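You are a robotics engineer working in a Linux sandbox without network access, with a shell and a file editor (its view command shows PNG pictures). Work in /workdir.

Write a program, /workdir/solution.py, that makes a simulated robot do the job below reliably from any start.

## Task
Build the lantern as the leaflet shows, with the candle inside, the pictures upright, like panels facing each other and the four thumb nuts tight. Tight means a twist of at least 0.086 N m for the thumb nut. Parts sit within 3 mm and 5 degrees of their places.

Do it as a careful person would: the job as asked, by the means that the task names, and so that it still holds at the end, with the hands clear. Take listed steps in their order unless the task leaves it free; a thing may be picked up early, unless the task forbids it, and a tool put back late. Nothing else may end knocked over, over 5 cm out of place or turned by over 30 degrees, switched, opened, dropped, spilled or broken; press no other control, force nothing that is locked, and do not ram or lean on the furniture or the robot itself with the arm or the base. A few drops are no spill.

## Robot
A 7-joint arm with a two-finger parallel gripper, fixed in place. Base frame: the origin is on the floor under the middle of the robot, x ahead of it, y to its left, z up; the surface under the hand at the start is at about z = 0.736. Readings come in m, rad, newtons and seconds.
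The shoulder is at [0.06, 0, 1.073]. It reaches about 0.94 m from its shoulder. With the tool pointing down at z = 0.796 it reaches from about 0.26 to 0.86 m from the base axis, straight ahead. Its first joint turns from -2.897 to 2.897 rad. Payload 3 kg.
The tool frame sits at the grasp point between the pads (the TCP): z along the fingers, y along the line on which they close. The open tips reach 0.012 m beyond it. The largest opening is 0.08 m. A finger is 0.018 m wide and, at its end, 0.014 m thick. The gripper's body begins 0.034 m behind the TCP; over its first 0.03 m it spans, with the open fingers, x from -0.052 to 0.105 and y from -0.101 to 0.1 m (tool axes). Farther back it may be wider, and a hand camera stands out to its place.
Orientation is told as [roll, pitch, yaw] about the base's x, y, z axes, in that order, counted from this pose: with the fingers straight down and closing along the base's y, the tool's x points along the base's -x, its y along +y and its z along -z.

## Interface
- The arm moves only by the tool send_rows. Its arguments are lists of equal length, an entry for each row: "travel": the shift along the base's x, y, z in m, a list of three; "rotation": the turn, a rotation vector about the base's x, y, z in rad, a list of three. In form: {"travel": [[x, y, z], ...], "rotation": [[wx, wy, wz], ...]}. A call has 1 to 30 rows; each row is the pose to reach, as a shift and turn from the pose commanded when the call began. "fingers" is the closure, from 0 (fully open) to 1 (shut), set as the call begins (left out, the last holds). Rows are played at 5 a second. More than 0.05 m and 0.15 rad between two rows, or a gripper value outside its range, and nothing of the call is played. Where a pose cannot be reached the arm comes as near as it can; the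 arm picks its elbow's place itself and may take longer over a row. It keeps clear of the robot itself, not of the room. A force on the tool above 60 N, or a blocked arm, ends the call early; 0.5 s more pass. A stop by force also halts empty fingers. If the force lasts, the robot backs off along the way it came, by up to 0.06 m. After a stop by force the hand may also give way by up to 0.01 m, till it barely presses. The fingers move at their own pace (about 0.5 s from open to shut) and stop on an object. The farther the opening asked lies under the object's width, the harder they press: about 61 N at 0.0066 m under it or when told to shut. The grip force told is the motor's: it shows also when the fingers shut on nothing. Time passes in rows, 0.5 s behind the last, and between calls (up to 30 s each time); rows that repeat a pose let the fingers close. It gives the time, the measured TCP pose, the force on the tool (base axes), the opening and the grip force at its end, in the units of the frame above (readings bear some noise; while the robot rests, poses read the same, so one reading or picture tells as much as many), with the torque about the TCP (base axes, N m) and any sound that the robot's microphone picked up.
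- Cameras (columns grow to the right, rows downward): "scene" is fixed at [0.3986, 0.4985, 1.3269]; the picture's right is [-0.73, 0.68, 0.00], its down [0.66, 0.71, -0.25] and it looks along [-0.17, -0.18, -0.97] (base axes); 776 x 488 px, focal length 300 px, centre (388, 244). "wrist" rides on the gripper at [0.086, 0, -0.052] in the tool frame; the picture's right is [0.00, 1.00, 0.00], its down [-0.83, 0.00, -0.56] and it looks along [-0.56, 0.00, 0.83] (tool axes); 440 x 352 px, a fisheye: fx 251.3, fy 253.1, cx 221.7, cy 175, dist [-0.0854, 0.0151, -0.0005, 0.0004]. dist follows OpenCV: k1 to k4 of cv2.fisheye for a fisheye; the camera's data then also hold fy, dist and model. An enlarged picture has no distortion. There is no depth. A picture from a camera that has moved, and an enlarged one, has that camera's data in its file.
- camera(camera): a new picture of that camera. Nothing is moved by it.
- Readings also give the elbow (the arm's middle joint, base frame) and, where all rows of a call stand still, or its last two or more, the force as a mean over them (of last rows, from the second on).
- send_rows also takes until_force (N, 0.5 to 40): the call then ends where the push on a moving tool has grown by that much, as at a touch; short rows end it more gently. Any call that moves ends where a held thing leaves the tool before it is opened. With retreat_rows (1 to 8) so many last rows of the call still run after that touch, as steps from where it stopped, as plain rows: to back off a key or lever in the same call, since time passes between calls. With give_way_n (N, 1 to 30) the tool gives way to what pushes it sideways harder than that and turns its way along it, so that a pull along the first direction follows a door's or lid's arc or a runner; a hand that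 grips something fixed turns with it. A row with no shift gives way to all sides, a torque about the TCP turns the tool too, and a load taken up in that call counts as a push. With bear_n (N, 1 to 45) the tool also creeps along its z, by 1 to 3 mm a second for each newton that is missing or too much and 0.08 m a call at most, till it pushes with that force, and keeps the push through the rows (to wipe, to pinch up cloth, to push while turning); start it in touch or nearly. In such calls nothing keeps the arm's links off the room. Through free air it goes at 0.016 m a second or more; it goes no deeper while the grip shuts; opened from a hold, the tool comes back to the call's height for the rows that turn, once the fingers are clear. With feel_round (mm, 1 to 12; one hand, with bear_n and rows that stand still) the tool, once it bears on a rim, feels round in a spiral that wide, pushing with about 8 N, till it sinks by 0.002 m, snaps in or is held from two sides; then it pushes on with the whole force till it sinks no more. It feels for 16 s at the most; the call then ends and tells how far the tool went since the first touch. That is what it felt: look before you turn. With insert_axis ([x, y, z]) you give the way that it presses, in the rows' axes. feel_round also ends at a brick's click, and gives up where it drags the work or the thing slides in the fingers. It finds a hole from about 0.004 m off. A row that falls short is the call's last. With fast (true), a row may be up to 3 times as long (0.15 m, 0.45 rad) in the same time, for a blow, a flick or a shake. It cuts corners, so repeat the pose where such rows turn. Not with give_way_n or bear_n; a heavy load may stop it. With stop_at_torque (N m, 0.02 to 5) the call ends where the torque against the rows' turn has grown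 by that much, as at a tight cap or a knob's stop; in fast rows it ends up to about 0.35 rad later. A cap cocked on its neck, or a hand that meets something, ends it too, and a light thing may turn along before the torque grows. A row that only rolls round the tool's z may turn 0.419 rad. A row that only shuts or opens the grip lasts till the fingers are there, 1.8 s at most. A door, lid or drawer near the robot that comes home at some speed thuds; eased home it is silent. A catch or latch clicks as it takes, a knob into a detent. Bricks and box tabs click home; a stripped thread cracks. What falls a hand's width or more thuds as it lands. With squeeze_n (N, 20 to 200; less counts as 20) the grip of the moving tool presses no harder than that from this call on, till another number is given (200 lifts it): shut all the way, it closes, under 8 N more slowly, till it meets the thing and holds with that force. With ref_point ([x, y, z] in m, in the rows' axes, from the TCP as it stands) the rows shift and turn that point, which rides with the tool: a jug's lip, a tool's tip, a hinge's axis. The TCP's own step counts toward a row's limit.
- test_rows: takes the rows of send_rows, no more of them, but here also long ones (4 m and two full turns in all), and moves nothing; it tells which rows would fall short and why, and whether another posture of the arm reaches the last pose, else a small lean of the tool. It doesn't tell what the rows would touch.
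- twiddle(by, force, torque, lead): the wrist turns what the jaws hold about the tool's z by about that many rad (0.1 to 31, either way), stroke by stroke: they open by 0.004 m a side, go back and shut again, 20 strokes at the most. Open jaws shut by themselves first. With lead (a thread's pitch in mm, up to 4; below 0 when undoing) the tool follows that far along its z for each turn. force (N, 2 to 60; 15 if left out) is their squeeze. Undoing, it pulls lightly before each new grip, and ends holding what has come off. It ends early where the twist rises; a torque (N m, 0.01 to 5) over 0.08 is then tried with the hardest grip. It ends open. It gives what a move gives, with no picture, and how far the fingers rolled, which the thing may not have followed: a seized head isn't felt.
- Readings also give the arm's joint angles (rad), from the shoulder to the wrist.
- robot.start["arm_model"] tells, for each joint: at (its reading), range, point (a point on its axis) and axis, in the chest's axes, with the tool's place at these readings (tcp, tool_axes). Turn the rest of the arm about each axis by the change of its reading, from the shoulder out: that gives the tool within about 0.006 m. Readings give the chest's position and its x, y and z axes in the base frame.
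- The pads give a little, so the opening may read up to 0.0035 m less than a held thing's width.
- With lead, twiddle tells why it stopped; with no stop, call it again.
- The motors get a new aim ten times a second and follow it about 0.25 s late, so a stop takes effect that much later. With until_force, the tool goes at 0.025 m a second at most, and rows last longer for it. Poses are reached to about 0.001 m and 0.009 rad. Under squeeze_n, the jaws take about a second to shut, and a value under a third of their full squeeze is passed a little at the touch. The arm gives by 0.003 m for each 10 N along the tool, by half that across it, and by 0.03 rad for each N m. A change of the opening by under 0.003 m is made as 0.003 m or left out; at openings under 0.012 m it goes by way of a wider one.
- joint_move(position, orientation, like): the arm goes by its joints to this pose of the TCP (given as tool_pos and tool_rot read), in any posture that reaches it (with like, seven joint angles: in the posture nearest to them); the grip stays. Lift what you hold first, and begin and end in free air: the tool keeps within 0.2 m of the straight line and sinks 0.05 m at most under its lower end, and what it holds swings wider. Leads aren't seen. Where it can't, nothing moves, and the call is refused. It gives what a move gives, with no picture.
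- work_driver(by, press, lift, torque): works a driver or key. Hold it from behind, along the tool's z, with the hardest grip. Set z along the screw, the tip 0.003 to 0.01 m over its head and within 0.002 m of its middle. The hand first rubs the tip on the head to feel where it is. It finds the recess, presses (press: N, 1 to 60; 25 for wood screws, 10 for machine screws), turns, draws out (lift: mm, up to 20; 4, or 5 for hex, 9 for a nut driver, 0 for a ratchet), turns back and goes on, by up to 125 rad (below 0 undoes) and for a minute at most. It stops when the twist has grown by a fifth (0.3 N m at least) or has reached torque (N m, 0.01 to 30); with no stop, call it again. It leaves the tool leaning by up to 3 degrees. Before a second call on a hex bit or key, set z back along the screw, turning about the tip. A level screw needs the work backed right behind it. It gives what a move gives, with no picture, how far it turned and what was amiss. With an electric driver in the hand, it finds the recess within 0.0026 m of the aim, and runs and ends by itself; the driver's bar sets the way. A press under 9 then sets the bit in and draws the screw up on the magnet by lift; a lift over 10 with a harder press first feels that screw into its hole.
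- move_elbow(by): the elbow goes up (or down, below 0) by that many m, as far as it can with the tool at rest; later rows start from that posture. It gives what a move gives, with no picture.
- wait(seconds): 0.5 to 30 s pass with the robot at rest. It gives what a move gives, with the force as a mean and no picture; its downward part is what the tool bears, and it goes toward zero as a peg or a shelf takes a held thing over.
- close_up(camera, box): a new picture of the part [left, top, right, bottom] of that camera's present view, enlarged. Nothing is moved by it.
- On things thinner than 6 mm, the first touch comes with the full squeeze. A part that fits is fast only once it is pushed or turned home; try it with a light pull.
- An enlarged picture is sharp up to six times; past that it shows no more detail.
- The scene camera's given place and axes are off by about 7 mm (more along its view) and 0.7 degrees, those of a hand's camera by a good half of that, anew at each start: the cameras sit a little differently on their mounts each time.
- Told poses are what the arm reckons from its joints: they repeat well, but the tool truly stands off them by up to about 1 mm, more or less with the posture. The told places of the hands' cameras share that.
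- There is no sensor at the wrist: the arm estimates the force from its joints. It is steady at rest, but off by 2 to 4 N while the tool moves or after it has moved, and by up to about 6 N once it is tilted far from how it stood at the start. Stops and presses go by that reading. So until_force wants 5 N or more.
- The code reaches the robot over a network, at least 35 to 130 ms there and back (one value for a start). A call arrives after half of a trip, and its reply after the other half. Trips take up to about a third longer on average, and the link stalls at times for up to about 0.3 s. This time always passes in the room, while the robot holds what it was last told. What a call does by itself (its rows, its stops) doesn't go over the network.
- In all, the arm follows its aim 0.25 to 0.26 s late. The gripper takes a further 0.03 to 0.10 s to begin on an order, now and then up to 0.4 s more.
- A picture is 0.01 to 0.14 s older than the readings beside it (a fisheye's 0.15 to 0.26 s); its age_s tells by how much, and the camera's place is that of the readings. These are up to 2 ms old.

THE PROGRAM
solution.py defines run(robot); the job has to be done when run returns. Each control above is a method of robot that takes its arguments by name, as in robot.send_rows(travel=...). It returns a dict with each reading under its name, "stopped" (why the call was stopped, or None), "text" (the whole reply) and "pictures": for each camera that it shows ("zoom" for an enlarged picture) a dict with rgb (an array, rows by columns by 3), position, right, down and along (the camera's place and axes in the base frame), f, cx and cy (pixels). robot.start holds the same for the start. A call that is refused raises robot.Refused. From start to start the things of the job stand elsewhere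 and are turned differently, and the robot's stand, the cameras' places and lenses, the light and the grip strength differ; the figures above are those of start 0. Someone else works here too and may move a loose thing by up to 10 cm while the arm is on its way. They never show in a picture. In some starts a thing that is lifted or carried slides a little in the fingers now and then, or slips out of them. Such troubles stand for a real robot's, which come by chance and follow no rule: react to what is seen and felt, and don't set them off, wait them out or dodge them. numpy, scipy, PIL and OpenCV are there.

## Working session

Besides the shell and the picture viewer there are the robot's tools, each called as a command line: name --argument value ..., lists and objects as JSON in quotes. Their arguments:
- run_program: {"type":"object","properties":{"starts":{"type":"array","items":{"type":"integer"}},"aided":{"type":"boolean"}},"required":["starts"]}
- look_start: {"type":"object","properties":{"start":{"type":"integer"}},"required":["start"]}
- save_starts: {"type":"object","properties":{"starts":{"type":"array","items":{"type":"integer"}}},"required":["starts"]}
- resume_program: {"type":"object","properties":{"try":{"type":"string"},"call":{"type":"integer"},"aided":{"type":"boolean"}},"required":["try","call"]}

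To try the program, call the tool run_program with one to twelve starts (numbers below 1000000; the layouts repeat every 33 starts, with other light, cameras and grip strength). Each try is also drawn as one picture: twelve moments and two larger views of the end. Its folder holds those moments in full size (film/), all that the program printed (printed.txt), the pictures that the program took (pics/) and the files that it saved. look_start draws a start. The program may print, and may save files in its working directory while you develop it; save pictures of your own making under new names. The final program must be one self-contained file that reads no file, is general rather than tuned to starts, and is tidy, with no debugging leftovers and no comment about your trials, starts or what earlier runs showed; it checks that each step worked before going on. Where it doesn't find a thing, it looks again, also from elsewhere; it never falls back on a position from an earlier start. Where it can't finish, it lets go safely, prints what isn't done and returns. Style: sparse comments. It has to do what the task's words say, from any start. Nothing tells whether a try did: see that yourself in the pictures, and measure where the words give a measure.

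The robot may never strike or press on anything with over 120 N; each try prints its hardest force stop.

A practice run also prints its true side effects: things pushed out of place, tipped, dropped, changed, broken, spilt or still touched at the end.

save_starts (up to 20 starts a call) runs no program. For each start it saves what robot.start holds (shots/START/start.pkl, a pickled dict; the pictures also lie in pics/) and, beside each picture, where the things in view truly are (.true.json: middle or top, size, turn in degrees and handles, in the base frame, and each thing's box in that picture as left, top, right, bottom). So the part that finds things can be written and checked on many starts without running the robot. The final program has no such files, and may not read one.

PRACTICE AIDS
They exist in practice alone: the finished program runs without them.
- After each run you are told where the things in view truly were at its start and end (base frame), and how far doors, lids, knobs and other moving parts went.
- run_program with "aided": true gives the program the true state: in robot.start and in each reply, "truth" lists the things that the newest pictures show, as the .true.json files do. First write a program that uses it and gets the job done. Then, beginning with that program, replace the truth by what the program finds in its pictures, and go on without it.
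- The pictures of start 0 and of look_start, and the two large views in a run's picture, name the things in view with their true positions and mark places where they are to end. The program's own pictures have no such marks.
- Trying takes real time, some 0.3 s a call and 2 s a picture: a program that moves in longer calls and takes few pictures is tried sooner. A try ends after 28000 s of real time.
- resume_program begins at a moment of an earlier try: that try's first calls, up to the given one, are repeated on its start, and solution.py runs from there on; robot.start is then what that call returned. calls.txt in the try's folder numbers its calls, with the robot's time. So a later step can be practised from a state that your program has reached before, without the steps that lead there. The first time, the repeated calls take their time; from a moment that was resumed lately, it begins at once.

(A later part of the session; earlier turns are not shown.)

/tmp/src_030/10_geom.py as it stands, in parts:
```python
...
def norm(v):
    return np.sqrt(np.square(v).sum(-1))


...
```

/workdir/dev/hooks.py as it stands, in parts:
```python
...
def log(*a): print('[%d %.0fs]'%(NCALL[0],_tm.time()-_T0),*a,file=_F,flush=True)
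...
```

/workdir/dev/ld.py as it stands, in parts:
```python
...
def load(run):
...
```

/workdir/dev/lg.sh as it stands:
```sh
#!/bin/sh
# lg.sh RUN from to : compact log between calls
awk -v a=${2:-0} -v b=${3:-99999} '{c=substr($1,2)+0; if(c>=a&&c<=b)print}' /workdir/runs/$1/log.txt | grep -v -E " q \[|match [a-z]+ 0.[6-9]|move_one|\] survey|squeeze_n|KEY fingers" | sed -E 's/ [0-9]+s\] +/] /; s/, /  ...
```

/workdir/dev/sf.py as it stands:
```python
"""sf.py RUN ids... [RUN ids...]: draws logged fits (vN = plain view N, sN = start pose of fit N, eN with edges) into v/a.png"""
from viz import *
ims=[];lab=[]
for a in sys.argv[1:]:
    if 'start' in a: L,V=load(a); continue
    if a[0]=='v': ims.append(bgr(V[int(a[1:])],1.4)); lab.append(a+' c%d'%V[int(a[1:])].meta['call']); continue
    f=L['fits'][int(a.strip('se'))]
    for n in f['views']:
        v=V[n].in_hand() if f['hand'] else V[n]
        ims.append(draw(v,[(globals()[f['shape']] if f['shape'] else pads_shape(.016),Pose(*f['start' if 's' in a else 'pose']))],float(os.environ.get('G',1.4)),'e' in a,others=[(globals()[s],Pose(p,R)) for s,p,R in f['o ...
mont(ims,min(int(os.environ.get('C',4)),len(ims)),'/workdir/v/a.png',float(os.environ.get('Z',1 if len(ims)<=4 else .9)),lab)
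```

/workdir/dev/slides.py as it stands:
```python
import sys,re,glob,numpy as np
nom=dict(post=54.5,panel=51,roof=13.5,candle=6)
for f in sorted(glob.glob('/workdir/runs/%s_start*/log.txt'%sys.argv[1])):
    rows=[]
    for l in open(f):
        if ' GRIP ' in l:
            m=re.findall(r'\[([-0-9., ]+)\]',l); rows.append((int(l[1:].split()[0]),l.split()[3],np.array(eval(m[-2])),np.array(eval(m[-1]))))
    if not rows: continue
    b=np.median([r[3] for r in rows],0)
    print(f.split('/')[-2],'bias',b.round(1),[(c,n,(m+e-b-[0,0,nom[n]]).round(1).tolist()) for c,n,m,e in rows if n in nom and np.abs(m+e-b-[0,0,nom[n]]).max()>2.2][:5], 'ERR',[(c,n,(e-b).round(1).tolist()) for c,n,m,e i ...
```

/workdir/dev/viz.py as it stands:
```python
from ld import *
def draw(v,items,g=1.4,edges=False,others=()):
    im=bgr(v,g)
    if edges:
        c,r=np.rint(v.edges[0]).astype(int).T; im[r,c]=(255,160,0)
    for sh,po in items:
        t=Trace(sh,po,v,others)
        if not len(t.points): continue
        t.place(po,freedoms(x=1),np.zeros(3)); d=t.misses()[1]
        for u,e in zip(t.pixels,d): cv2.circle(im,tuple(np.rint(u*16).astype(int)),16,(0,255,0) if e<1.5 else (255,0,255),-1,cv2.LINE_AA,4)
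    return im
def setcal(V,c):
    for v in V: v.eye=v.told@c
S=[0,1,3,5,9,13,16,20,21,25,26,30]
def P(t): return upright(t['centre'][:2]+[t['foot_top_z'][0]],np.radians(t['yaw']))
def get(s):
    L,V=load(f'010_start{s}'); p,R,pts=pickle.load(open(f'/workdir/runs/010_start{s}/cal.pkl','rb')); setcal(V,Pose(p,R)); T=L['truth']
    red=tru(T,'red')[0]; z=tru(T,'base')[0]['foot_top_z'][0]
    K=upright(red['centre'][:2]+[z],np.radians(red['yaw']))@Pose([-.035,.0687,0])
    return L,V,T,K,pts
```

View /workdir/v/a.png

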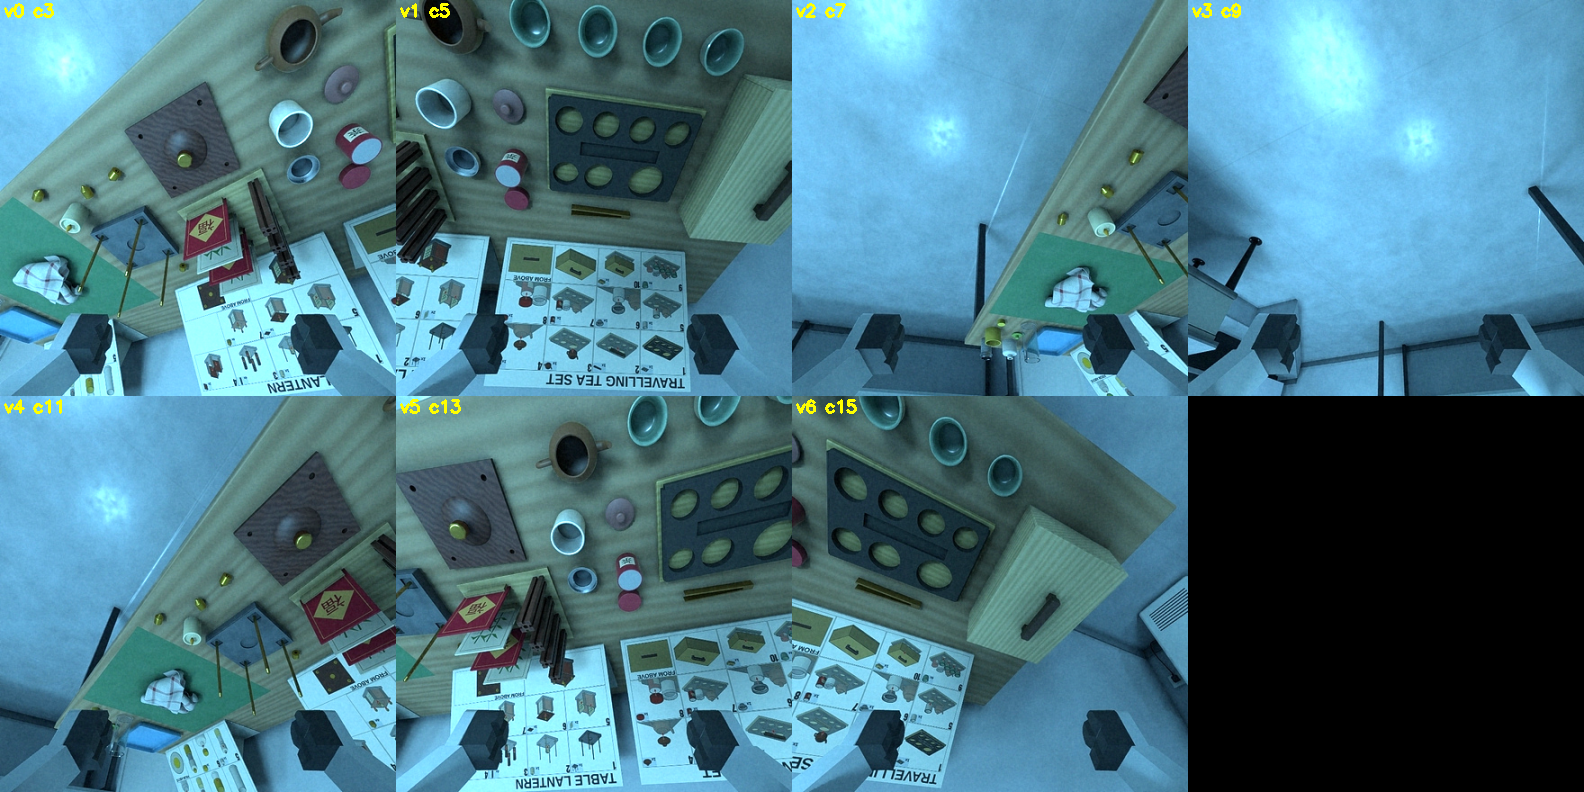

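```bash
cd /workdir && W=200 dev/lg.sh 030_start19 690 800; echo; grep -n -E "sight|errors|scene z" runs/030_start18/log.txt runs/030_start23/log.txt | cut -c1-170
```

```text
[690] LOWER short 0.5 at 0.5 [0.1 -0.3 -0.4]
[694] fit#139 sense_grip NUT 0.56 [-0.4 0.7 -0.3] [0 0 0]
[694] fit#141 sense_grip NUT 0.82 [-0.1 0 0] [0 0 -0]
[694] GRIP nut mid [-2.0 0 8.0] true-est [0.8 0.5 -0.3]
[694] set_down
[697] fit#142 sense_grip NUT 0.78 [-0.2 0 0.2] [0 0 -0]
[697] fit#144 sense_grip NUT 0.80 [0.1 0 -0] [0 0 -0]
[697] GRIP nut mid [-2.2 0 8.2] true-est [0.6 -0.2 -1.0]
[700] LOWER short 0.5 at 1.0 [-0.8 3.3 -1.0]
[702] plan nut tilt 0.00/0.00 clear 0.002/0.008
[702] take nut
[705] fit#145 take NUT 0.76 [-0.8 0.3 0] [0 0 -0]
[709] LOWER short -0.2 at -0.3 [1.0 0.3 -0.2]
[713] fit#146 sense_grip NUT 0.76 [0.3 -0.1 0.2] [0 0 0]
[713] fit#148 sense_grip NUT 0.78 [0 0 -0] [0 0 -0]
[713] GRIP nut mid [0.4 -0.2 2.3] true-est [0 0 -0]
[715] fit#149 measure_base ROOF 0.76 [-0.2 0.2 -0.2] [0 0 -2.0]
[716] fit#150 measure_stud STUD 0.92 [0.4 -0.5 0] [0 0 0]
[718] ALIGNED tool-axes [-0.1 -0.2 0.1] [0.1 0.2 -0.7]
[720] LOWER short -0.8 at -0.7 [0.2 -1.1 -1.7]
[724] LOWER short 1.0 at 1.1 [0.5 0.3 -2.7]
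[725] twiddle {'by': 6.0 'force': 20 'torque': 0.08 'lead': 1.0} stop: the grip shut on nothing F [-0.6 -0.1 -1.3] w 0 
[725] KEY heard thud
[727] fit#151 centre_on NUT 0.39 [-1.0 0.7 1.0] [0 0 0]
[742] send_rows {} stop: stopped in row 2: the force on the tool passed its limit at 74 N (the readings are from after the stop); the commanded pose is now the measured one F [-0.9 -0.8 4.3] w 0 
[742] KEY stops so far 1 the hardest at 74 N
[742] TROUBLE align the arm was stopped on its way
[742] recover
[744] KEY stops so far 1 the hardest at 74 N
[745] KEY stops so far 1 the hardest at 74 N
[745] look_again
[746] KEY stops so far 1 the hardest at 74 N
[747] KEY stops so far 1 the hardest at 74 N
[751] move_elbow {'by': 0.2} stop:  F [-0.9 -0.6 -0.3] w 0.01  stops so far: 1 the hardest at 74 N
[751] KEY out of reach approached as far as the arm can row 1
[751] KEY stops so far 1 the hardest at 74 N
[752] KEY stops so far 1 the hardest at 74 N
[756] KEY stops so far 1 the hardest at 74 N
[757] KEY stops so far 1 the hardest at 74 N
[761] move_elbow {'by': 0.2} stop:  F [1.1 -0.7 -1.3] w 0.01  stops so far: 1 the hardest at 74 N
[761] KEY out of reach approached as far as the arm can row 1
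[761] KEY stops so far 1 the hardest at 74 N
[762] KEY stops so far 1 the hardest at 74 N
[766] KEY stops so far 1 the hardest at 74 N
[770] KEY stops so far 1 the hardest at 74 N
[773] bring_base
[773] screw_on
[774] KEY stops so far 1 the hardest at 74 N
[775] KEY stops so far 1 the hardest at 74 N
[776] fit#152 centre_on NUT 0.11 [-4.3 -0.6 0] [0 0 0]
[776] TROUBLE centre_on a nut is not on its stud
[776] recover
[778] KEY stops so far 1 the hardest at 74 N
[778] look_again
[779] KEY stops so far 1 the hardest at 74 N
[780] KEY stops so far 1 the hardest at 74 N
[784] KEY stops so far 1 the hardest at 74 N
[788] KEY stops so far 1 the hardest at 74 N
[789] KEY stops so far 1 the hardest at 74 N
[793] move_elbow {'by': 0.2} stop:  F [0.6 0.4 -0.6] w 0.031  stops so far: 1 the hardest at 74 N
[793] KEY out of reach approached as far as the arm can row 1
[793] KEY stops so far 1 the hardest at 74 N
[794] KEY stops so far 1 the hardest at 74 N
[798] KEY stops so far 1 the hardest at 74 N

runs/030_start18/log.txt:2:[40 55s]   fit#0 sight_pads None 0.70 [-0.3, -0.0, 3.8] [0.0, 0.0, 0.0]
runs/030_start18/log.txt:12:[40 94s]     sight base tilt 0.0 dz 0.000 [0.8, 0.37, 0.36, 0.38, 0.37, 0.19]
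runs/030_start18/log.txt:14:[40 101s]     sight roof tilt 0.0 dz 0.000 [0.69, 0.25, 0.26, 0.24, 0.25]
runs/030_start18/log.txt:16:[40 107s]     sight candle tilt 0.0 dz 0.000 [0.68, 0.28, 0.31, 0.37, 0.14, 0.14]
runs/030_start18/log.txt:18:[40 159s]     sight nut tilt 1.6 dz 0.000 [0.76, 0.61, 0.63, 0.63, 0.33]
runs/030_start18/log.txt:19:[40 161s] scene z 0.7357 nuts 4 cal [1.0, -1.9, 1.1] [1.8, 0.9, -8.3]
runs/030_start18/log.txt:20:[40 161s] errors [0.0, 2.3, 2.6, 2.0, 2.4, 1.6, 2.2, 1.6, 1.7, 1.7, 2.6, 0.5, 1.7, 1.7, 1.7, 1.9]
runs/030_start18/log.txt:278:[470 1197s]     sight nut tilt 1.6 dz 0.000 [0.36]
runs/030_start18/log.txt:279:[470 1203s]     sight nut tilt 0.0 dz 0.000 []
runs/030_start18/log.txt:280:[470 1209s]     sight nut tilt 1.6 dz 0.008 [0.41]
runs/030_start18/log.txt:281:[470 1215s]     sight nut tilt 0.0 dz 0.008 [0.35]
runs/030_start18/log.txt:282:[470 1222s]     sight nut tilt 1.6 dz 0.024 [0.72, 0.32, 0.76]
runs/030_start23/log.txt:2:[40 57s]   fit#0 sight_pads None 0.71 [0.5, -0.4, -0.5] [0.0, 0.0, 0.0]
runs/030_start23/log.txt:12:[40 103s]     sight base tilt 0.0 dz 0.000 [0.83, 0.41, 0.4, 0.36, 0.42, 0.2]
runs/030_start23/log.txt:14:[40 112s]     sight roof tilt 0.0 dz 0.000 [0.79, 0.34, 0.29, 0.38, 0.28, 0.27]
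runs/030_start23/log.txt:16:[40 119s]     sight candle tilt 0.0 dz 0.000 [0.71, 0.26, 0.16, 0.17, 0.32, 0.38]
runs/030_start23/log.txt:18:[40 147s]     sight nut tilt 1.6 dz 0.000 [0.69, 0.62, 0.67, 0.69, 0.37]
runs/030_start23/log.txt:19:[40 149s] scene z 0.7336 nuts 4 cal [3.1, 2.4, 3.0] [1.6, -6.9, -4.2]
runs/030_start23/log.txt:20:[40 149s] errors [0.0, 1.5, 1.3, 1.3, 1.2, 1.3, 1.3, 1.2, 1.1, 1.1, 0.6, 1.2, 0.8, 1.5, 1.5, 0.8]
runs/030_start23/log.txt:347:[575 1415s]     sight nut tilt 1.6 dz 0.000 [0.6, 0.35]
runs/030_start23/log.txt:425:[682 1831s]     sight nut tilt 1.6 dz 0.000 [0.57]
```

```bash
cd /workdir && sed -i 's/KEY fingers"/KEY (fingers|stops so|out of reach)"/' dev/lg.sh && W=170 dev/lg.sh 030_start18 395 472; echo; W=170 dev/lg.sh 030_start23 520 575 | tail -22; python3 dev/sf.py 030_start19 148 150 151 152; grep -c "thud" runs/030*/log.txt; grep TROUBLE runs/030*/log.txt | grep -v "no way" | cut -c1-150
```

```text
[395] ALIGNED tool-axes [0.3 -0.5 -0.1] [0 5.0 -0.2]
[395] GAP 2.7
[396] twiddle {'by': 22.007 'force': 20 'torque': 0.08 'lead': 1.0} stop:  F [0.4 -0.4 -1.4] w 0.0275 
[398] fit#84 centre_on NUT 0.65 [-0.1 0 -3.5] [0 0 -0]
[400] ALIGNED tool-axes [0 0.2 -0] [0.5 5.5 -0.1]
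[400] GAP 0.0
[401] twiddle {'by': 5.053 'force': 20 'torque': 0.08 'lead': 1.0} stop:  rose to the torque asked for F [-0.7 0.8 -0.6] w 0.0267 
[403] fit#85 centre_on NUT 0.72 [-0.8 -3.3 -3.6] [0 0 -0]
[405] ALIGNED tool-axes [0.1 -0.5 -0.3] [-2.9 0.1 0.6]
[405] GAP -0.1
[406] twiddle {'by': 0.2 'force': 60 'torque': 0.17 'lead': 1.0} stop:  rose to the torque asked for F [-0.6 0.2 0.1] w 0.0266 
[408] fit#86 measure_base ROOF 0.77 [0.7 0.7 0.1] [0 0 -11.9]
[409] screw_on
[409] plan nut None
[409] plan nut tilt 0.19/1.38 clear 0.022/0.004
[409] take nut
[413] fit#87 take NUT 0.66 [-0.1 -0.4 0] [0 0 -30.3]
[417] LOWER short -0.4 at -0.1 [-0.7 -0.2 -0.1]
[421] fit#88 sense_grip NUT 0.72 [1.7 -0.2 -1.8] [0 0 0]
[421] fit#90 sense_grip NUT 0.83 [-0.1 0 0] [0 0 0]
[421] GRIP nut mid [0.9 0 5.3] true-est [0.2 0.3 0.5]
[421] set_down
[424] fit#91 sense_grip NUT 0.83 [0 0 0] [0 0 0]
[424] fit#93 sense_grip NUT 0.85 [-0.1 0 0.1] [0 0 0]
[424] GRIP nut mid [0.8 0 5.3] true-est [1.1 -0.5 0.6]
[427] LOWER short 0.1 at -0.1 [0.5 0.6 -1.0]
[429] plan nut tilt 0.00/0.00 clear 0.002/0.008
[429] take nut
[432] move_elbow {'by': 0.2} stop:  F [-1.8 0 -1.0] w 0.0314 
[433] fit#94 take NUT 0.75 [0.3 -0.9 0] [0 0 0]
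[437] LOWER short -0.2 at 0.1 [-1.0 -0.3 -1.5]
[440] send_rows {} stop: stopped in row 4: the held thing left the tool; the commanded pose is now the measured one F [1.2 -1.2 -0.6] w 0 
[440] TROUBLE screw_on the arm was stopped on its way
[440] recover
[443] look_again
[470] match nut 0.00 [0 0 0]
[470] find
[470] sight nut tilt 1.6 dz 0.000 [0.36]
[470] sight nut tilt 0 dz 0.000 []
[470] sight nut tilt 1.6 dz 0.008 [0.41]
[470] sight nut tilt 0 dz 0.008 [0.35]
[470] sight nut tilt 1.6 dz 0.024 [0.72 0.32 0.76]
[470] bring_base
[470] screw_on
[470] plan nut None
[470] plan nut None
[470] plan nut tilt 0.19/1.38 clear 0.008/0.004
[470] take nut

[530] GAP 0.1
[531] twiddle {'by': 5.317 'force': 20 'torque': 0.08 'lead': 1.0} stop:  rose to the torque asked for F [-0.3 1.8 -1.2] w 0.027 
[533] fit#98 centre_on NUT 0.70 [-0.4 0.1 -3.7] [0 0 -0]
[537] ALIGNED tool-axes [0.5 0.3 0.3] [2.2 2.6 0]
[537] GAP -0.2
[538] twiddle {'by': 0.2 'force': 60 'torque': 0.17 'lead': 1.0} stop:  rose to the torque asked for F [0.5 1.4 -1.2] w 0.0273 
[540] fit#99 measure_base ROOF 0.77 [0.3 0.2 -0.3] [0 0 -6.4]
[541] screw_on
[541] plan nut tilt 0.57/1.00 clear 0.008/0.002
[541] take nut
[546] fit#100 take NUT 0.04 [3.8 0.1 0] [0 0 -100]
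[546] TROUBLE take the nut is not where it was
[546] recover
[548] look_again
[575] match nut 0.10 [5.0 6.0 0]
[575] find
[575] sight nut tilt 1.6 dz 0.000 [0.6 0.35]
[575] bring_base
[575] screw_on
[575] plan nut None
[575] plan nut tilt 0.38/1.19 clear 0.004/0.002
[575] take nut
runs/030_start12/log.txt:0
runs/030_start18/log.txt:0
runs/030_start19/log.txt:1
runs/030_start22/log.txt:1
runs/030_start23/log.txt:1
runs/030_start24/log.txt:0
runs/030_start27/log.txt:1
runs/030_start28/log.txt:0
runs/030_start29/log.txt:0
runs/030_start30/log.txt:0
runs/030_start31/log.txt:0
runs/030_start32/log.txt:0
runs/030_start12/log.txt:[65 260s] TROUBLE take the nut is not where it was
runs/030_start18/log.txt:[440 1160s] TROUBLE screw_on the arm was stopped on its way
runs/030_start19/log.txt:[373 742s] TROUBLE install the arm was stopped on its way
runs/030_start19/log.txt:[576 1573s] TROUBLE take the nut is not where it was
runs/030_start19/log.txt:[742 2117s] TROUBLE align the arm was stopped on its way
runs/030_start19/log.txt:[776 2159s] TROUBLE centre_on a nut is not on its stud
runs/030_start22/log.txt:[302 633s] TROUBLE install the arm was stopped on its way
runs/030_start22/log.txt:[374 730s] TROUBLE install the arm was stopped on its way
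runs/030_start22/log.txt:[452 830s] TROUBLE install the arm was stopped on its way
runs/030_start22/log.txt:[753 2134s] TROUBLE set_down the arm was stopped on its way
runs/030_start23/log.txt:[160 399s] TROUBLE install the arm was stopped on its way
runs/030_start23/log.txt:[211 484s] TROUBLE install a post does not go in
runs/030_start23/log.txt:[546 1380s] TROUBLE take the nut is not where it was
runs/030_start23/log.txt:[653 1802s] TROUBLE set_down the arm was stopped on its way
runs/030_start24/log.txt:[15 23s] TROUBLE find_rack the rack was not found
runs/030_start27/log.txt:[68 226s] TROUBLE take the nut is not where it was
runs/030_start27/log.txt:[128 320s] TROUBLE install the arm was stopped on its way
runs/030_start27/log.txt:[179 399s] TROUBLE install a post does not go in
runs/030_start27/log.txt:[749 2066s] TROUBLE set_down the arm was stopped on its way
runs/030_start30/log.txt:[852 2760s] TROUBLE screw_on a nut does not come tight
runs/030_start30/log.txt:[942 3033s] TROUBLE screw_on a nut does not come tight
runs/030_start31/log.txt:[621 1936s] TROUBLE take the nut is not where it was
```

View /workdir/v/a.png

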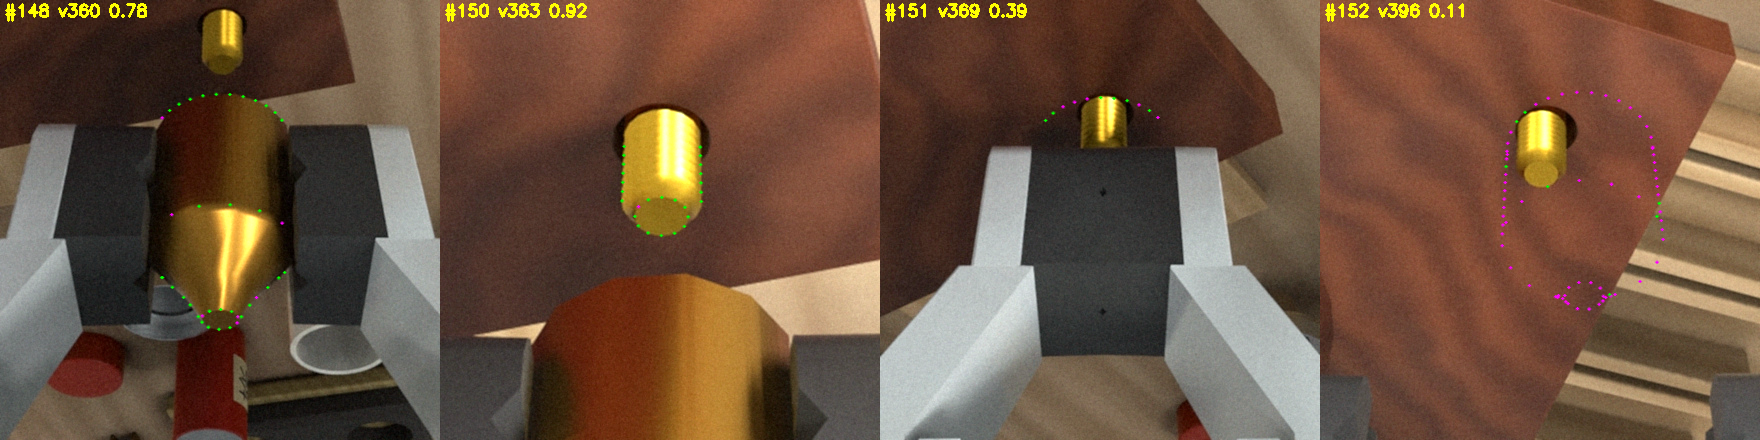

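```bash
cd /workdir && grep -B3 "TROUBLE.*stopped on its way" runs/030*/log.txt | grep -E "send_rows \{\}" | cut -c1-230; W=140 dev/lg.sh 030_start23 185 212 | grep -v match; echo;  W=140 dev/lg.sh 030_start27 155 180 | grep -v match; echo; W=160 dev/lg.sh 030_start30 815 853
```

```text
runs/030_start18/log.txt-[440 1160s]     send_rows {} stop: stopped in row 4: the held thing left the tool; the commanded pose is now the measured one F [1.2, -1.2, -0.6] T [0.2, -0.14, -0.02] w 0.0 
runs/030_start19/log.txt-[373 742s]     send_rows {} stop: stopped in row 5: the held thing left the tool; the commanded pose is now the measured one F [-0.7, -0.4, -1.7] T [0.24, 0.01, -0.09] w 0.0 
runs/030_start19/log.txt-[742 2117s]     send_rows {} stop: stopped in row 2: the force on the tool passed its limit at 74 N (the readings are from after the stop); the commanded pose is now the measured one F [-0.9, -0.8, 4.3] T 
runs/030_start22/log.txt-[302 633s]     send_rows {} stop: stopped in row 4: the held thing left the tool; the commanded pose is now the measured one F [-0.5, 3.6, 0.2] T [-0.28, -0.14, -0.08] w 0.0 
runs/030_start22/log.txt-[374 730s]     send_rows {} stop: stopped in row 4: the held thing left the tool; the commanded pose is now the measured one F [-0.5, 2.4, -0.7] T [-0.14, -0.18, -0.07] w 0.0 
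runs/030_start22/log.txt-[452 830s]     send_rows {} stop: stopped in row 11: the held thing left the tool; the commanded pose is now the measured one F [-1.6, 1.2, -2.1] T [-0.17, -0.18, 0.06] w 0.0 
runs/030_start22/log.txt-[753 2134s]     send_rows {} stop: stopped in row 4: the held thing left the tool; the commanded pose is now the measured one F [-2.3, 0.9, -1.9] T [-0.1, -0.38, 0.02] w 0.0 
runs/030_start23/log.txt-[160 399s]     send_rows {} stop: stopped in row 4: the held thing left the tool; the commanded pose is now the measured one F [1.8, 0.0, -1.1] T [0.01, 0.2, -0.11] w 0.0 
runs/030_start23/log.txt-[653 1802s]     send_rows {} stop: stopped in row 12: the held thing left the tool; the commanded pose is now the measured one F [-0.1, -0.1, -0.9] T [0.01, -0.03, -0.04] w 0.0 
runs/030_start27/log.txt-[128 320s]     send_rows {} stop: stopped in row 4: the held thing left the tool; the commanded pose is now the measured one F [0.8, 1.7, 0.8] T [-0.19, -0.01, 0.3] w 0.0 
runs/030_start27/log.txt-[749 2066s]     send_rows {} stop: stopped in row 6: the held thing left the tool; the commanded pose is now the measured one F [0.8, 0.0, 1.4] T [0.0, 0.27, 0.01] w 0.0 
[189] bring_base
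[189] install
[189] plan post tilt 0.01/0.00 clear 0.008/0.008
[189] take post
[192] fit#27 take POST 0.55 [-0.4 -0.1 -0] [-11.3 12.2 77.9]
[196] LOWER short -0.3 at -0.2 [-1.3 -0.2 0.8]
[200] fit#28 sense_grip POST 0.45 [-0.6 0.1 0.1] [1.0 -44.3 4.7]
[200] fit#30 sense_grip POST 0.95 [0 0 -0] [-0.4 -0.1 -5.4]
[200] GRIP post mid [-1.5 -0.2 45.5] true-est [-0.3 1.0 0.8]
[202] fit#31 measure_base BASE 0.83 [0.3 -0.1 0.5] [0.1 0 -0.5]
[202] put_away
[202] plan post tilt 0.01/0.00 clear 0.034/0.034
[202] set_down
[205] move_elbow {'by': 0.2} stop:  F [-0.3 0.7 -1.2] w 0.02 
[206] fit#32 sense_grip POST 0.96 [0 0 0] [-1.1 -0.4 -2.2]
[206] fit#34 sense_grip POST 0.96 [0 0 -0] [-0.1 0 -0.4]
[206] GRIP post mid [-1.6 -0.1 45.5] true-est [-0.3 -0.1 0.5]
[209] LOWER short 0.8 at 1.3 [0.5 0.9 3.4]
[211] TROUBLE install a post does not go in
[211] recover

[157] bring_base
[157] install
[157] plan post tilt 0.01/0.00 clear 0.008/0.008
[157] take post
[160] fit#16 take POST 0.48 [0.1 -1.1 -0] [-7.7 -0.3 -37.8]
[164] LOWER short -0.4 at -0.1 [0.4 2.1 1.4]
[168] fit#17 sense_grip POST 0.42 [0.3 -0.1 1.5] [-2.2 -3.2 8.3]
[168] fit#19 sense_grip POST 0.94 [0 0 0] [-1.1 0.1 -3.6]
[168] GRIP post mid [-0.9 0.2 45.7] true-est [-0.6 -0.5 0.3]
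[170] fit#20 measure_base BASE 0.85 [0 -0.1 0.4] [-0.7 0 0.6]
[170] put_away
[170] plan post tilt 0.01/0.01 clear 0.034/0.034
[170] set_down
[172] fit#21 sense_grip POST 0.97 [0 0 0] [0.9 -1.0 -3.4]
[172] fit#23 sense_grip POST 0.97 [0 0 0] [0 0 -0.5]
[172] GRIP post mid [-0.9 0.2 45.7] true-est [-0.8 -0.8 -0.2]
[177] LOWER short 1.6 at 1.6 [-0.1 1.7 2.0]
[179] TROUBLE install a post does not go in
[179] recover

[816] fit#196 measure_base ROOF 0.73 [-0.4 -0.1 0.2] [0 0 -0.4]
[817] screw_on
[821] fit#197 centre_on NUT 0.78 [-0.3 -0.3 -3.3] [0 0 -0]
[823] ALIGNED tool-axes [0 0.1 -0.1] [-0.6 -0.4 -0.5]
[823] GAP 0.2
[824] twiddle {'by': 6.334 'force': 20 'torque': 0.08 'lead': 1.0} stop:  rose to the torque asked for F [-1.3 -1.1 -0.6] w 0.0278 
[826] fit#198 centre_on NUT 0.78 [0.3 0.1 -3.6] [0 0 -0]
[828] ALIGNED tool-axes [0 0.4 -0.4] [-0.4 0 -0.2]
[828] GAP -0.1
[829] twiddle {'by': 0.2 'force': 60 'torque': 0.17 'lead': 1.0} stop:  F [-1.0 -0.1 -1.4] w 0.0273 
[831] fit#199 measure_base ROOF 0.73 [0.4 1.1 -0.3] [0 0 1.6]
[832] twiddle {'by': 0.2 'force': 60 'torque': 0.17 'lead': 1.0} stop:  F [-1.2 -2.0 -0.1] w 0.0284 
[834] fit#200 measure_base ROOF 0.76 [-0.3 0.1 0.3] [0 0 1.4]
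[835] twiddle {'by': 0.2 'force': 60 'torque': 0.17 'lead': 1.0} stop:  F [-0.5 0.2 -0.9] w 0.0281 
[837] fit#201 measure_base ROOF 0.85 [0 0.1 -0.2] [0 0 -0.2]
[838] twiddle {'by': 0.2 'force': 60 'torque': 0.17 'lead': 1.0} stop:  F [-0.9 1.2 -1.3] w 0.0278 
[840] fit#202 measure_base ROOF 0.78 [0 -0.1 0.1] [0 0 0.4]
[841] twiddle {'by': 0.2 'force': 60 'torque': 0.17 'lead': 1.0} stop:  F [-2.8 -0.9 -1.7] w 0.0273 
[843] fit#203 measure_base ROOF 0.93 [-0.1 -0.2 -0.3] [0 0 -4.8]
[844] twiddle {'by': 0.2 'force': 60 'torque': 0.17 'lead': 1.0} stop:  F [-0.6 0.9 -1.7] w 0.0284 
[846] fit#204 measure_base ROOF 0.87 [0.2 0.6 0.3] [0 0 3.8]
[847] twiddle {'by': 0.2 'force': 60 'torque': 0.17 'lead': 1.0} stop:  F [-1.1 0 -1.9] w 0.0281 
[849] fit#205 measure_base ROOF 0.92 [0.2 -0.2 0.1] [0 0 -2.2]
[850] twiddle {'by': 0.2 'force': 60 'torque': 0.17 'lead': 1.0} stop:  F [-1.2 -0.2 -2.8] w 0.0281 
[852] fit#206 measure_base ROOF 0.71 [0 -0.1 -0.1] [0 0 0.7]
[852] TROUBLE screw_on a nut does not come tight
[852] recover
```

```bash
cd /workdir && timeout 100 python3 - <<'E'
import pickle
L=pickle.load(open('runs/030_start19/log.pkl','rb'))
for c,t in L['texts']:
    if c in(724,725): print(c,t[:1200],'\n')
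for c,T in L['truths']:
    if 713<=c<=730 or c in(773,772,771):
        print(c,[(x['name'],x['centre']) for x in T if 'nut' in x['name']])
E
```

```text
725 time: 1539.5
tool_pos: [0.4049, 0.4049, 0.9169]
tool_rot: [0.01, 0.001, 2.281]
contact_force: [-0.6, -0.1, -1.3]
mean force: [-0.94, 0.05, 0.68]
ft_torque: [0.03, -0.07, 0.0]
grip_width: 0.0
finger_force: 13.6
joint angles: [0.346, 0.209, 0.518, 2.269, -0.159, 0.707, -1.304]
elbow: [0.1738, 0.084, 1.3669]
chest position: [0.0, -0.0001, 1.0728]
chest axes: [[1.0, 0.0, 0.0], [0.0, 1.0, 0.0], [0.0, 0.0, 1.0]]
heard: thud
fingers rolled: 3.491
strokes: 2
stopped: the grip shut on nothing 

713 [('thumb nut', [0.506, 0.379, 0.906]), ('thumb nut', [0.532, 0.48, 0.906]), ('thumb nut', [0.431, 0.506, 0.906]), ('thumb nut', [0.405, 0.405, 0.928])]
714 [('thumb nut', [0.506, 0.379, 0.906]), ('thumb nut', [0.532, 0.48, 0.906]), ('thumb nut', [0.431, 0.506, 0.906]), ('thumb nut', [0.405, 0.405, 0.928])]
715 [('thumb nut', [0.506, 0.379, 0.906]), ('thumb nut', [0.532, 0.48, 0.906]), ('thumb nut', [0.431, 0.506, 0.906]), ('thumb nut', [0.405, 0.405, 0.928])]
716 [('thumb nut', [0.506, 0.379, 0.906]), ('thumb nut', [0.532, 0.48, 0.906]), ('thumb nut', [0.431, 0.506, 0.906]), ('thumb nut', [0.405, 0.405, 0.928])]
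717 [('thumb nut', [0.506, 0.379, 0.906]), ('thumb nut', [0.532, 0.48, 0.906]), ('thumb nut', [0.431, 0.506, 0.906]), ('thumb nut', [0.405, 0.405, 0.92])]
718 [('thumb nut', [0.506, 0.379, 0.906]), ('thumb nut', [0.532, 0.48, 0.906]), ('thumb nut', [0.431, 0.506, 0.906]), ('thumb nut', [0.405, 0.405, 0.92])]
719 [('thumb nut', [0.506, 0.379, 0.906]), ('thumb nut', [0.531, 0.48, 0.906]), ('thumb nut', [0.431, 0.506, 0.906]), ('thumb nut', [0.405, 0.405, 0.912])]
720 [('thumb nut', [0.506, 0.379, 0.906]), ('thumb nut', [0.531, 0.48, 0.906]), ('thumb nut', [0.431, 0.506, 0.906]), ('thumb nut', [0.405, 0.405, 0.912])]
721 [('thumb nut', [0.506, 0.379, 0.906]), ('thumb nut', [0.531, 0.48, 0.906]), ('thumb nut', [0.431, 0.506, 0.906]), ('thumb nut', [0.405, 0.405, 0.912])]
722 [('thumb nut', [0.506, 0.379, 0.906]), ('thumb nut', [0.531, 0.48, 0.906]), ('thumb nut', [0.431, 0.506, 0.906]), ('thumb nut', [0.405, 0.405, 0.912])]
723 [('thumb nut', [0.506, 0.379, 0.906]), ('thumb nut', [0.531, 0.48, 0.906]), ('thumb nut', [0.431, 0.506, 0.906]), ('thumb nut', [0.405, 0.405, 0.912])]
724 [('thumb nut', [0.506, 0.379, 0.906]), ('thumb nut', [0.531, 0.48, 0.906]), ('thumb nut', [0.431, 0.506, 0.906]), ('thumb nut', [0.405, 0.405, 0.912])]
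725 [('thumb nut', [0.506, 0.379, 0.906]), ('thumb nut', [0.531, 0.48, 0.906]), ('thumb nut', [0.43, 0.505, 0.906]), ('thumb nut', [0.336, 0.41, 0.753])]
726 [('thumb nut', [0.506, 0.379, 0.906]), ('thumb nut', [0.531, 0.48, 0.906]), ('thumb nut', [0.43, 0.505, 0.906]), ('thumb nut', [0.336, 0.41, 0.753])]
727 [('thumb nut', [0.506, 0.379, 0.906]), ('thumb nut', [0.531, 0.48, 0.906]), ('thumb nut', [0.43, 0.505, 0.906]), ('thumb nut', [0.336, 0.41, 0.753])]
728 [('thumb nut', [0.506, 0.379, 0.906]), ('thumb nut', [0.531, 0.48, 0.906]), ('thumb nut', [0.43, 0.505, 0.906]), ('thumb nut', [0.336, 0.41, 0.753])]
729 [('thumb nut', [0.506, 0.379, 0.906]), ('thumb nut', [0.531, 0.48, 0.906]), ('thumb nut', [0.43, 0.505, 0.906]), ('thumb nut', [0.336, 0.41, 0.753])]
730 [('thumb nut', [0.506, 0.379, 0.906]), ('thumb nut', [0.531, 0.48, 0.906]), ('thumb nut', [0.43, 0.505, 0.906]), ('thumb nut', [0.336, 0.41, 0.753])]
771 [('thumb nut', [0.505, 0.379, 0.906]), ('thumb nut', [0.531, 0.48, 0.906]), ('thumb nut', [0.43, 0.506, 0.906]), ('thumb nut', [0.336, 0.41, 0.753])]
772 [('thumb nut', [0.505, 0.379, 0.906]), ('thumb nut', [0.531, 0.48, 0.906]), ('thumb nut', [0.43, 0.506, 0.906]), ('thumb nut', [0.336, 0.41, 0.753])]
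773 [('thumb nut', [0.505, 0.379, 0.906]), ('thumb nut', [0.531, 0.48, 0.906]), ('thumb nut', [0.43, 0.506, 0.906]), ('thumb nut', [0.336, 0.41, 0.753])]
```

```bash
cd /workdir && cat > dev/drops.py <<'E'
import pickle,sys,glob,re,numpy as np
for r in sys.argv[1:]:
  for d in sorted(glob.glob(f'runs/{r}_start*')):
    L=pickle.load(open(d+'/log.pkl','rb')); T=dict(L.get('truths',[]))
    for c,t in L.get('texts',[]):
        if 'left the tool' in t or 'shut on nothing' in t or 'thud' in t:
            pos=re.search(r'tool_pos: (.*)',t).group(1)
            a=T.get(c-1,[]); b=T[min([k for k in T if k>=c+20] or [max(T)])]
            p=np.array(eval(pos))
            def key(x): return (x['name'],tuple(np.round(x['centre'],2)))
            moved=[x for x in b if not any(x['name']==y['name'] and np.abs(np.subtract(x['centre'],y['centre'])).max()<.0025 for y in a)]
            prev=[tt for cc,tt in L['texts'] if cc<c][-1]; pp=np.array(eval(re.search(r'tool_pos: (.*)',prev).group(1)))
            held=min(a,key=lambda x:np.linalg.norm((np.array(x['centre'])-pp)*[1,1,.2]))
            print(d[5:],c,held['name'],held['centre'],'tool moved',np.round(p-pp,3).tolist(),'thud' in t,'->',[(x['centre'],x.get('size')) for x in moved if x['name']==held['name']])
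E
timeout 300 python3 dev/drops.py 030; timeout 300 python3 dev/slides.py 030 | cut -c1-250
```

```text
030_start18 440 thumb nut [0.398, 0.509, 0.902] tool moved [0.011, 0.025, 0.024] False -> [([0.402, 0.517, 0.901], [0.018, 0.018, 0.024])]
030_start19 373 lantern roof [0.254, 0.398, 0.763] tool moved [-0.0, 0.001, 0.134] False -> []
030_start19 725 thumb nut [0.405, 0.405, 0.912] tool moved [0.0, 0.0, 0.003] True -> [([0.336, 0.41, 0.753], [0.018, 0.018, 0.024])]
030_start22 302 cream lantern panel [0.223, 0.703, 0.813] tool moved [-0.0, -0.0, 0.1] False -> []
030_start22 374 cream lantern panel [0.178, 0.624, 0.813] tool moved [0.0, -0.001, 0.1] False -> []
030_start22 452 lantern roof [0.07, 0.497, 0.767] tool moved [0.076, 0.009, 0.177] True -> [([0.095, 0.497, 0.767], [0.14, 0.14, 0.045])]
030_start22 753 thumb nut [0.145, 0.425, 0.783] tool moved [-0.0, 0.001, 0.091] False -> [([0.148, 0.414, 0.753], [0.018, 0.018, 0.024])]
030_start23 160 grooved post [0.504, 0.493, 0.804] tool moved [0.0, -0.0, 0.097] False -> []
030_start23 653 thumb nut [0.638, 0.035, 0.772] tool moved [-0.001, 0.012, 0.151] True -> [([0.689, 0.037, 0.743], [0.018, 0.018, 0.024])]
030_start27 128 grooved post [0.399, 0.499, 0.809] tool moved [0.0, -0.001, 0.087] False -> []
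030_start27 749 thumb nut [0.553, 0.172, 0.778] tool moved [0.003, -0.009, 0.065] True -> [([0.555, 0.164, 0.748], [0.018, 0.018, 0.024])]
030_start12 bias [-0.   0.2 -0.3] [(145, 'candle', [2.4, 0.0, 0.5]), (148, 'candle', [3.4, -0.4, -0.2]), (192, 'post', [5.4, -0.6, -0.5])] ERR [(126, 'base', [2.6, -0.4, -2.1])]
030_start18 bias [-0.6 -0.1  0.3] [] ERR []
030_start19 bias [ 0.2  0.1 -0.4] [] ERR []
030_start22 bias [-1.2 -0.3  0.2] [(348, 'panel', [0.2, 1.1, -8.4]), (419, 'panel', [-0.3, 0.4, -8.4])] ERR [(348, 'panel', [0.2, 1.1, -2.6]), (619, 'nut', [2.3, 0.0, -0.2])]
030_start23 bias [-0.3  0.4  0.4] [(200, 'post', [-1.5, 0.4, -8.7]), (206, 'post', [-1.6, -0.6, -9.0])] ERR []
030_start27 bias [-0.5  0.   0.1] [(168, 'post', [-1.0, -0.3, -8.6]), (172, 'post', [-1.2, -0.6, -9.1])] ERR [(748, 'nut', [3.6, -0.0, -2.4])]
030_start28 bias [0.3 0.1 0. ] [] ERR [(617, 'nut', [3.2, 0.3, -2.8])]
030_start29 bias [-0.6  0.1  0.4] [] ERR []
030_start30 bias [-0.2 -0.2  0.4] [(220, 'post', [-5.1, 0.2, -0.3])] ERR []
030_start31 bias [-0.6 -0.3  0.1] [] ERR []
030_start32 bias [ 0.2 -0.3  0.2] [] ERR [(492, 'nut', [-2.7, -0.1, -0.2]), (584, 'nut', [-2.6, -0.1, -0.3]), (679, 'nut', [-2.3, 0.2, 0.0])]
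```

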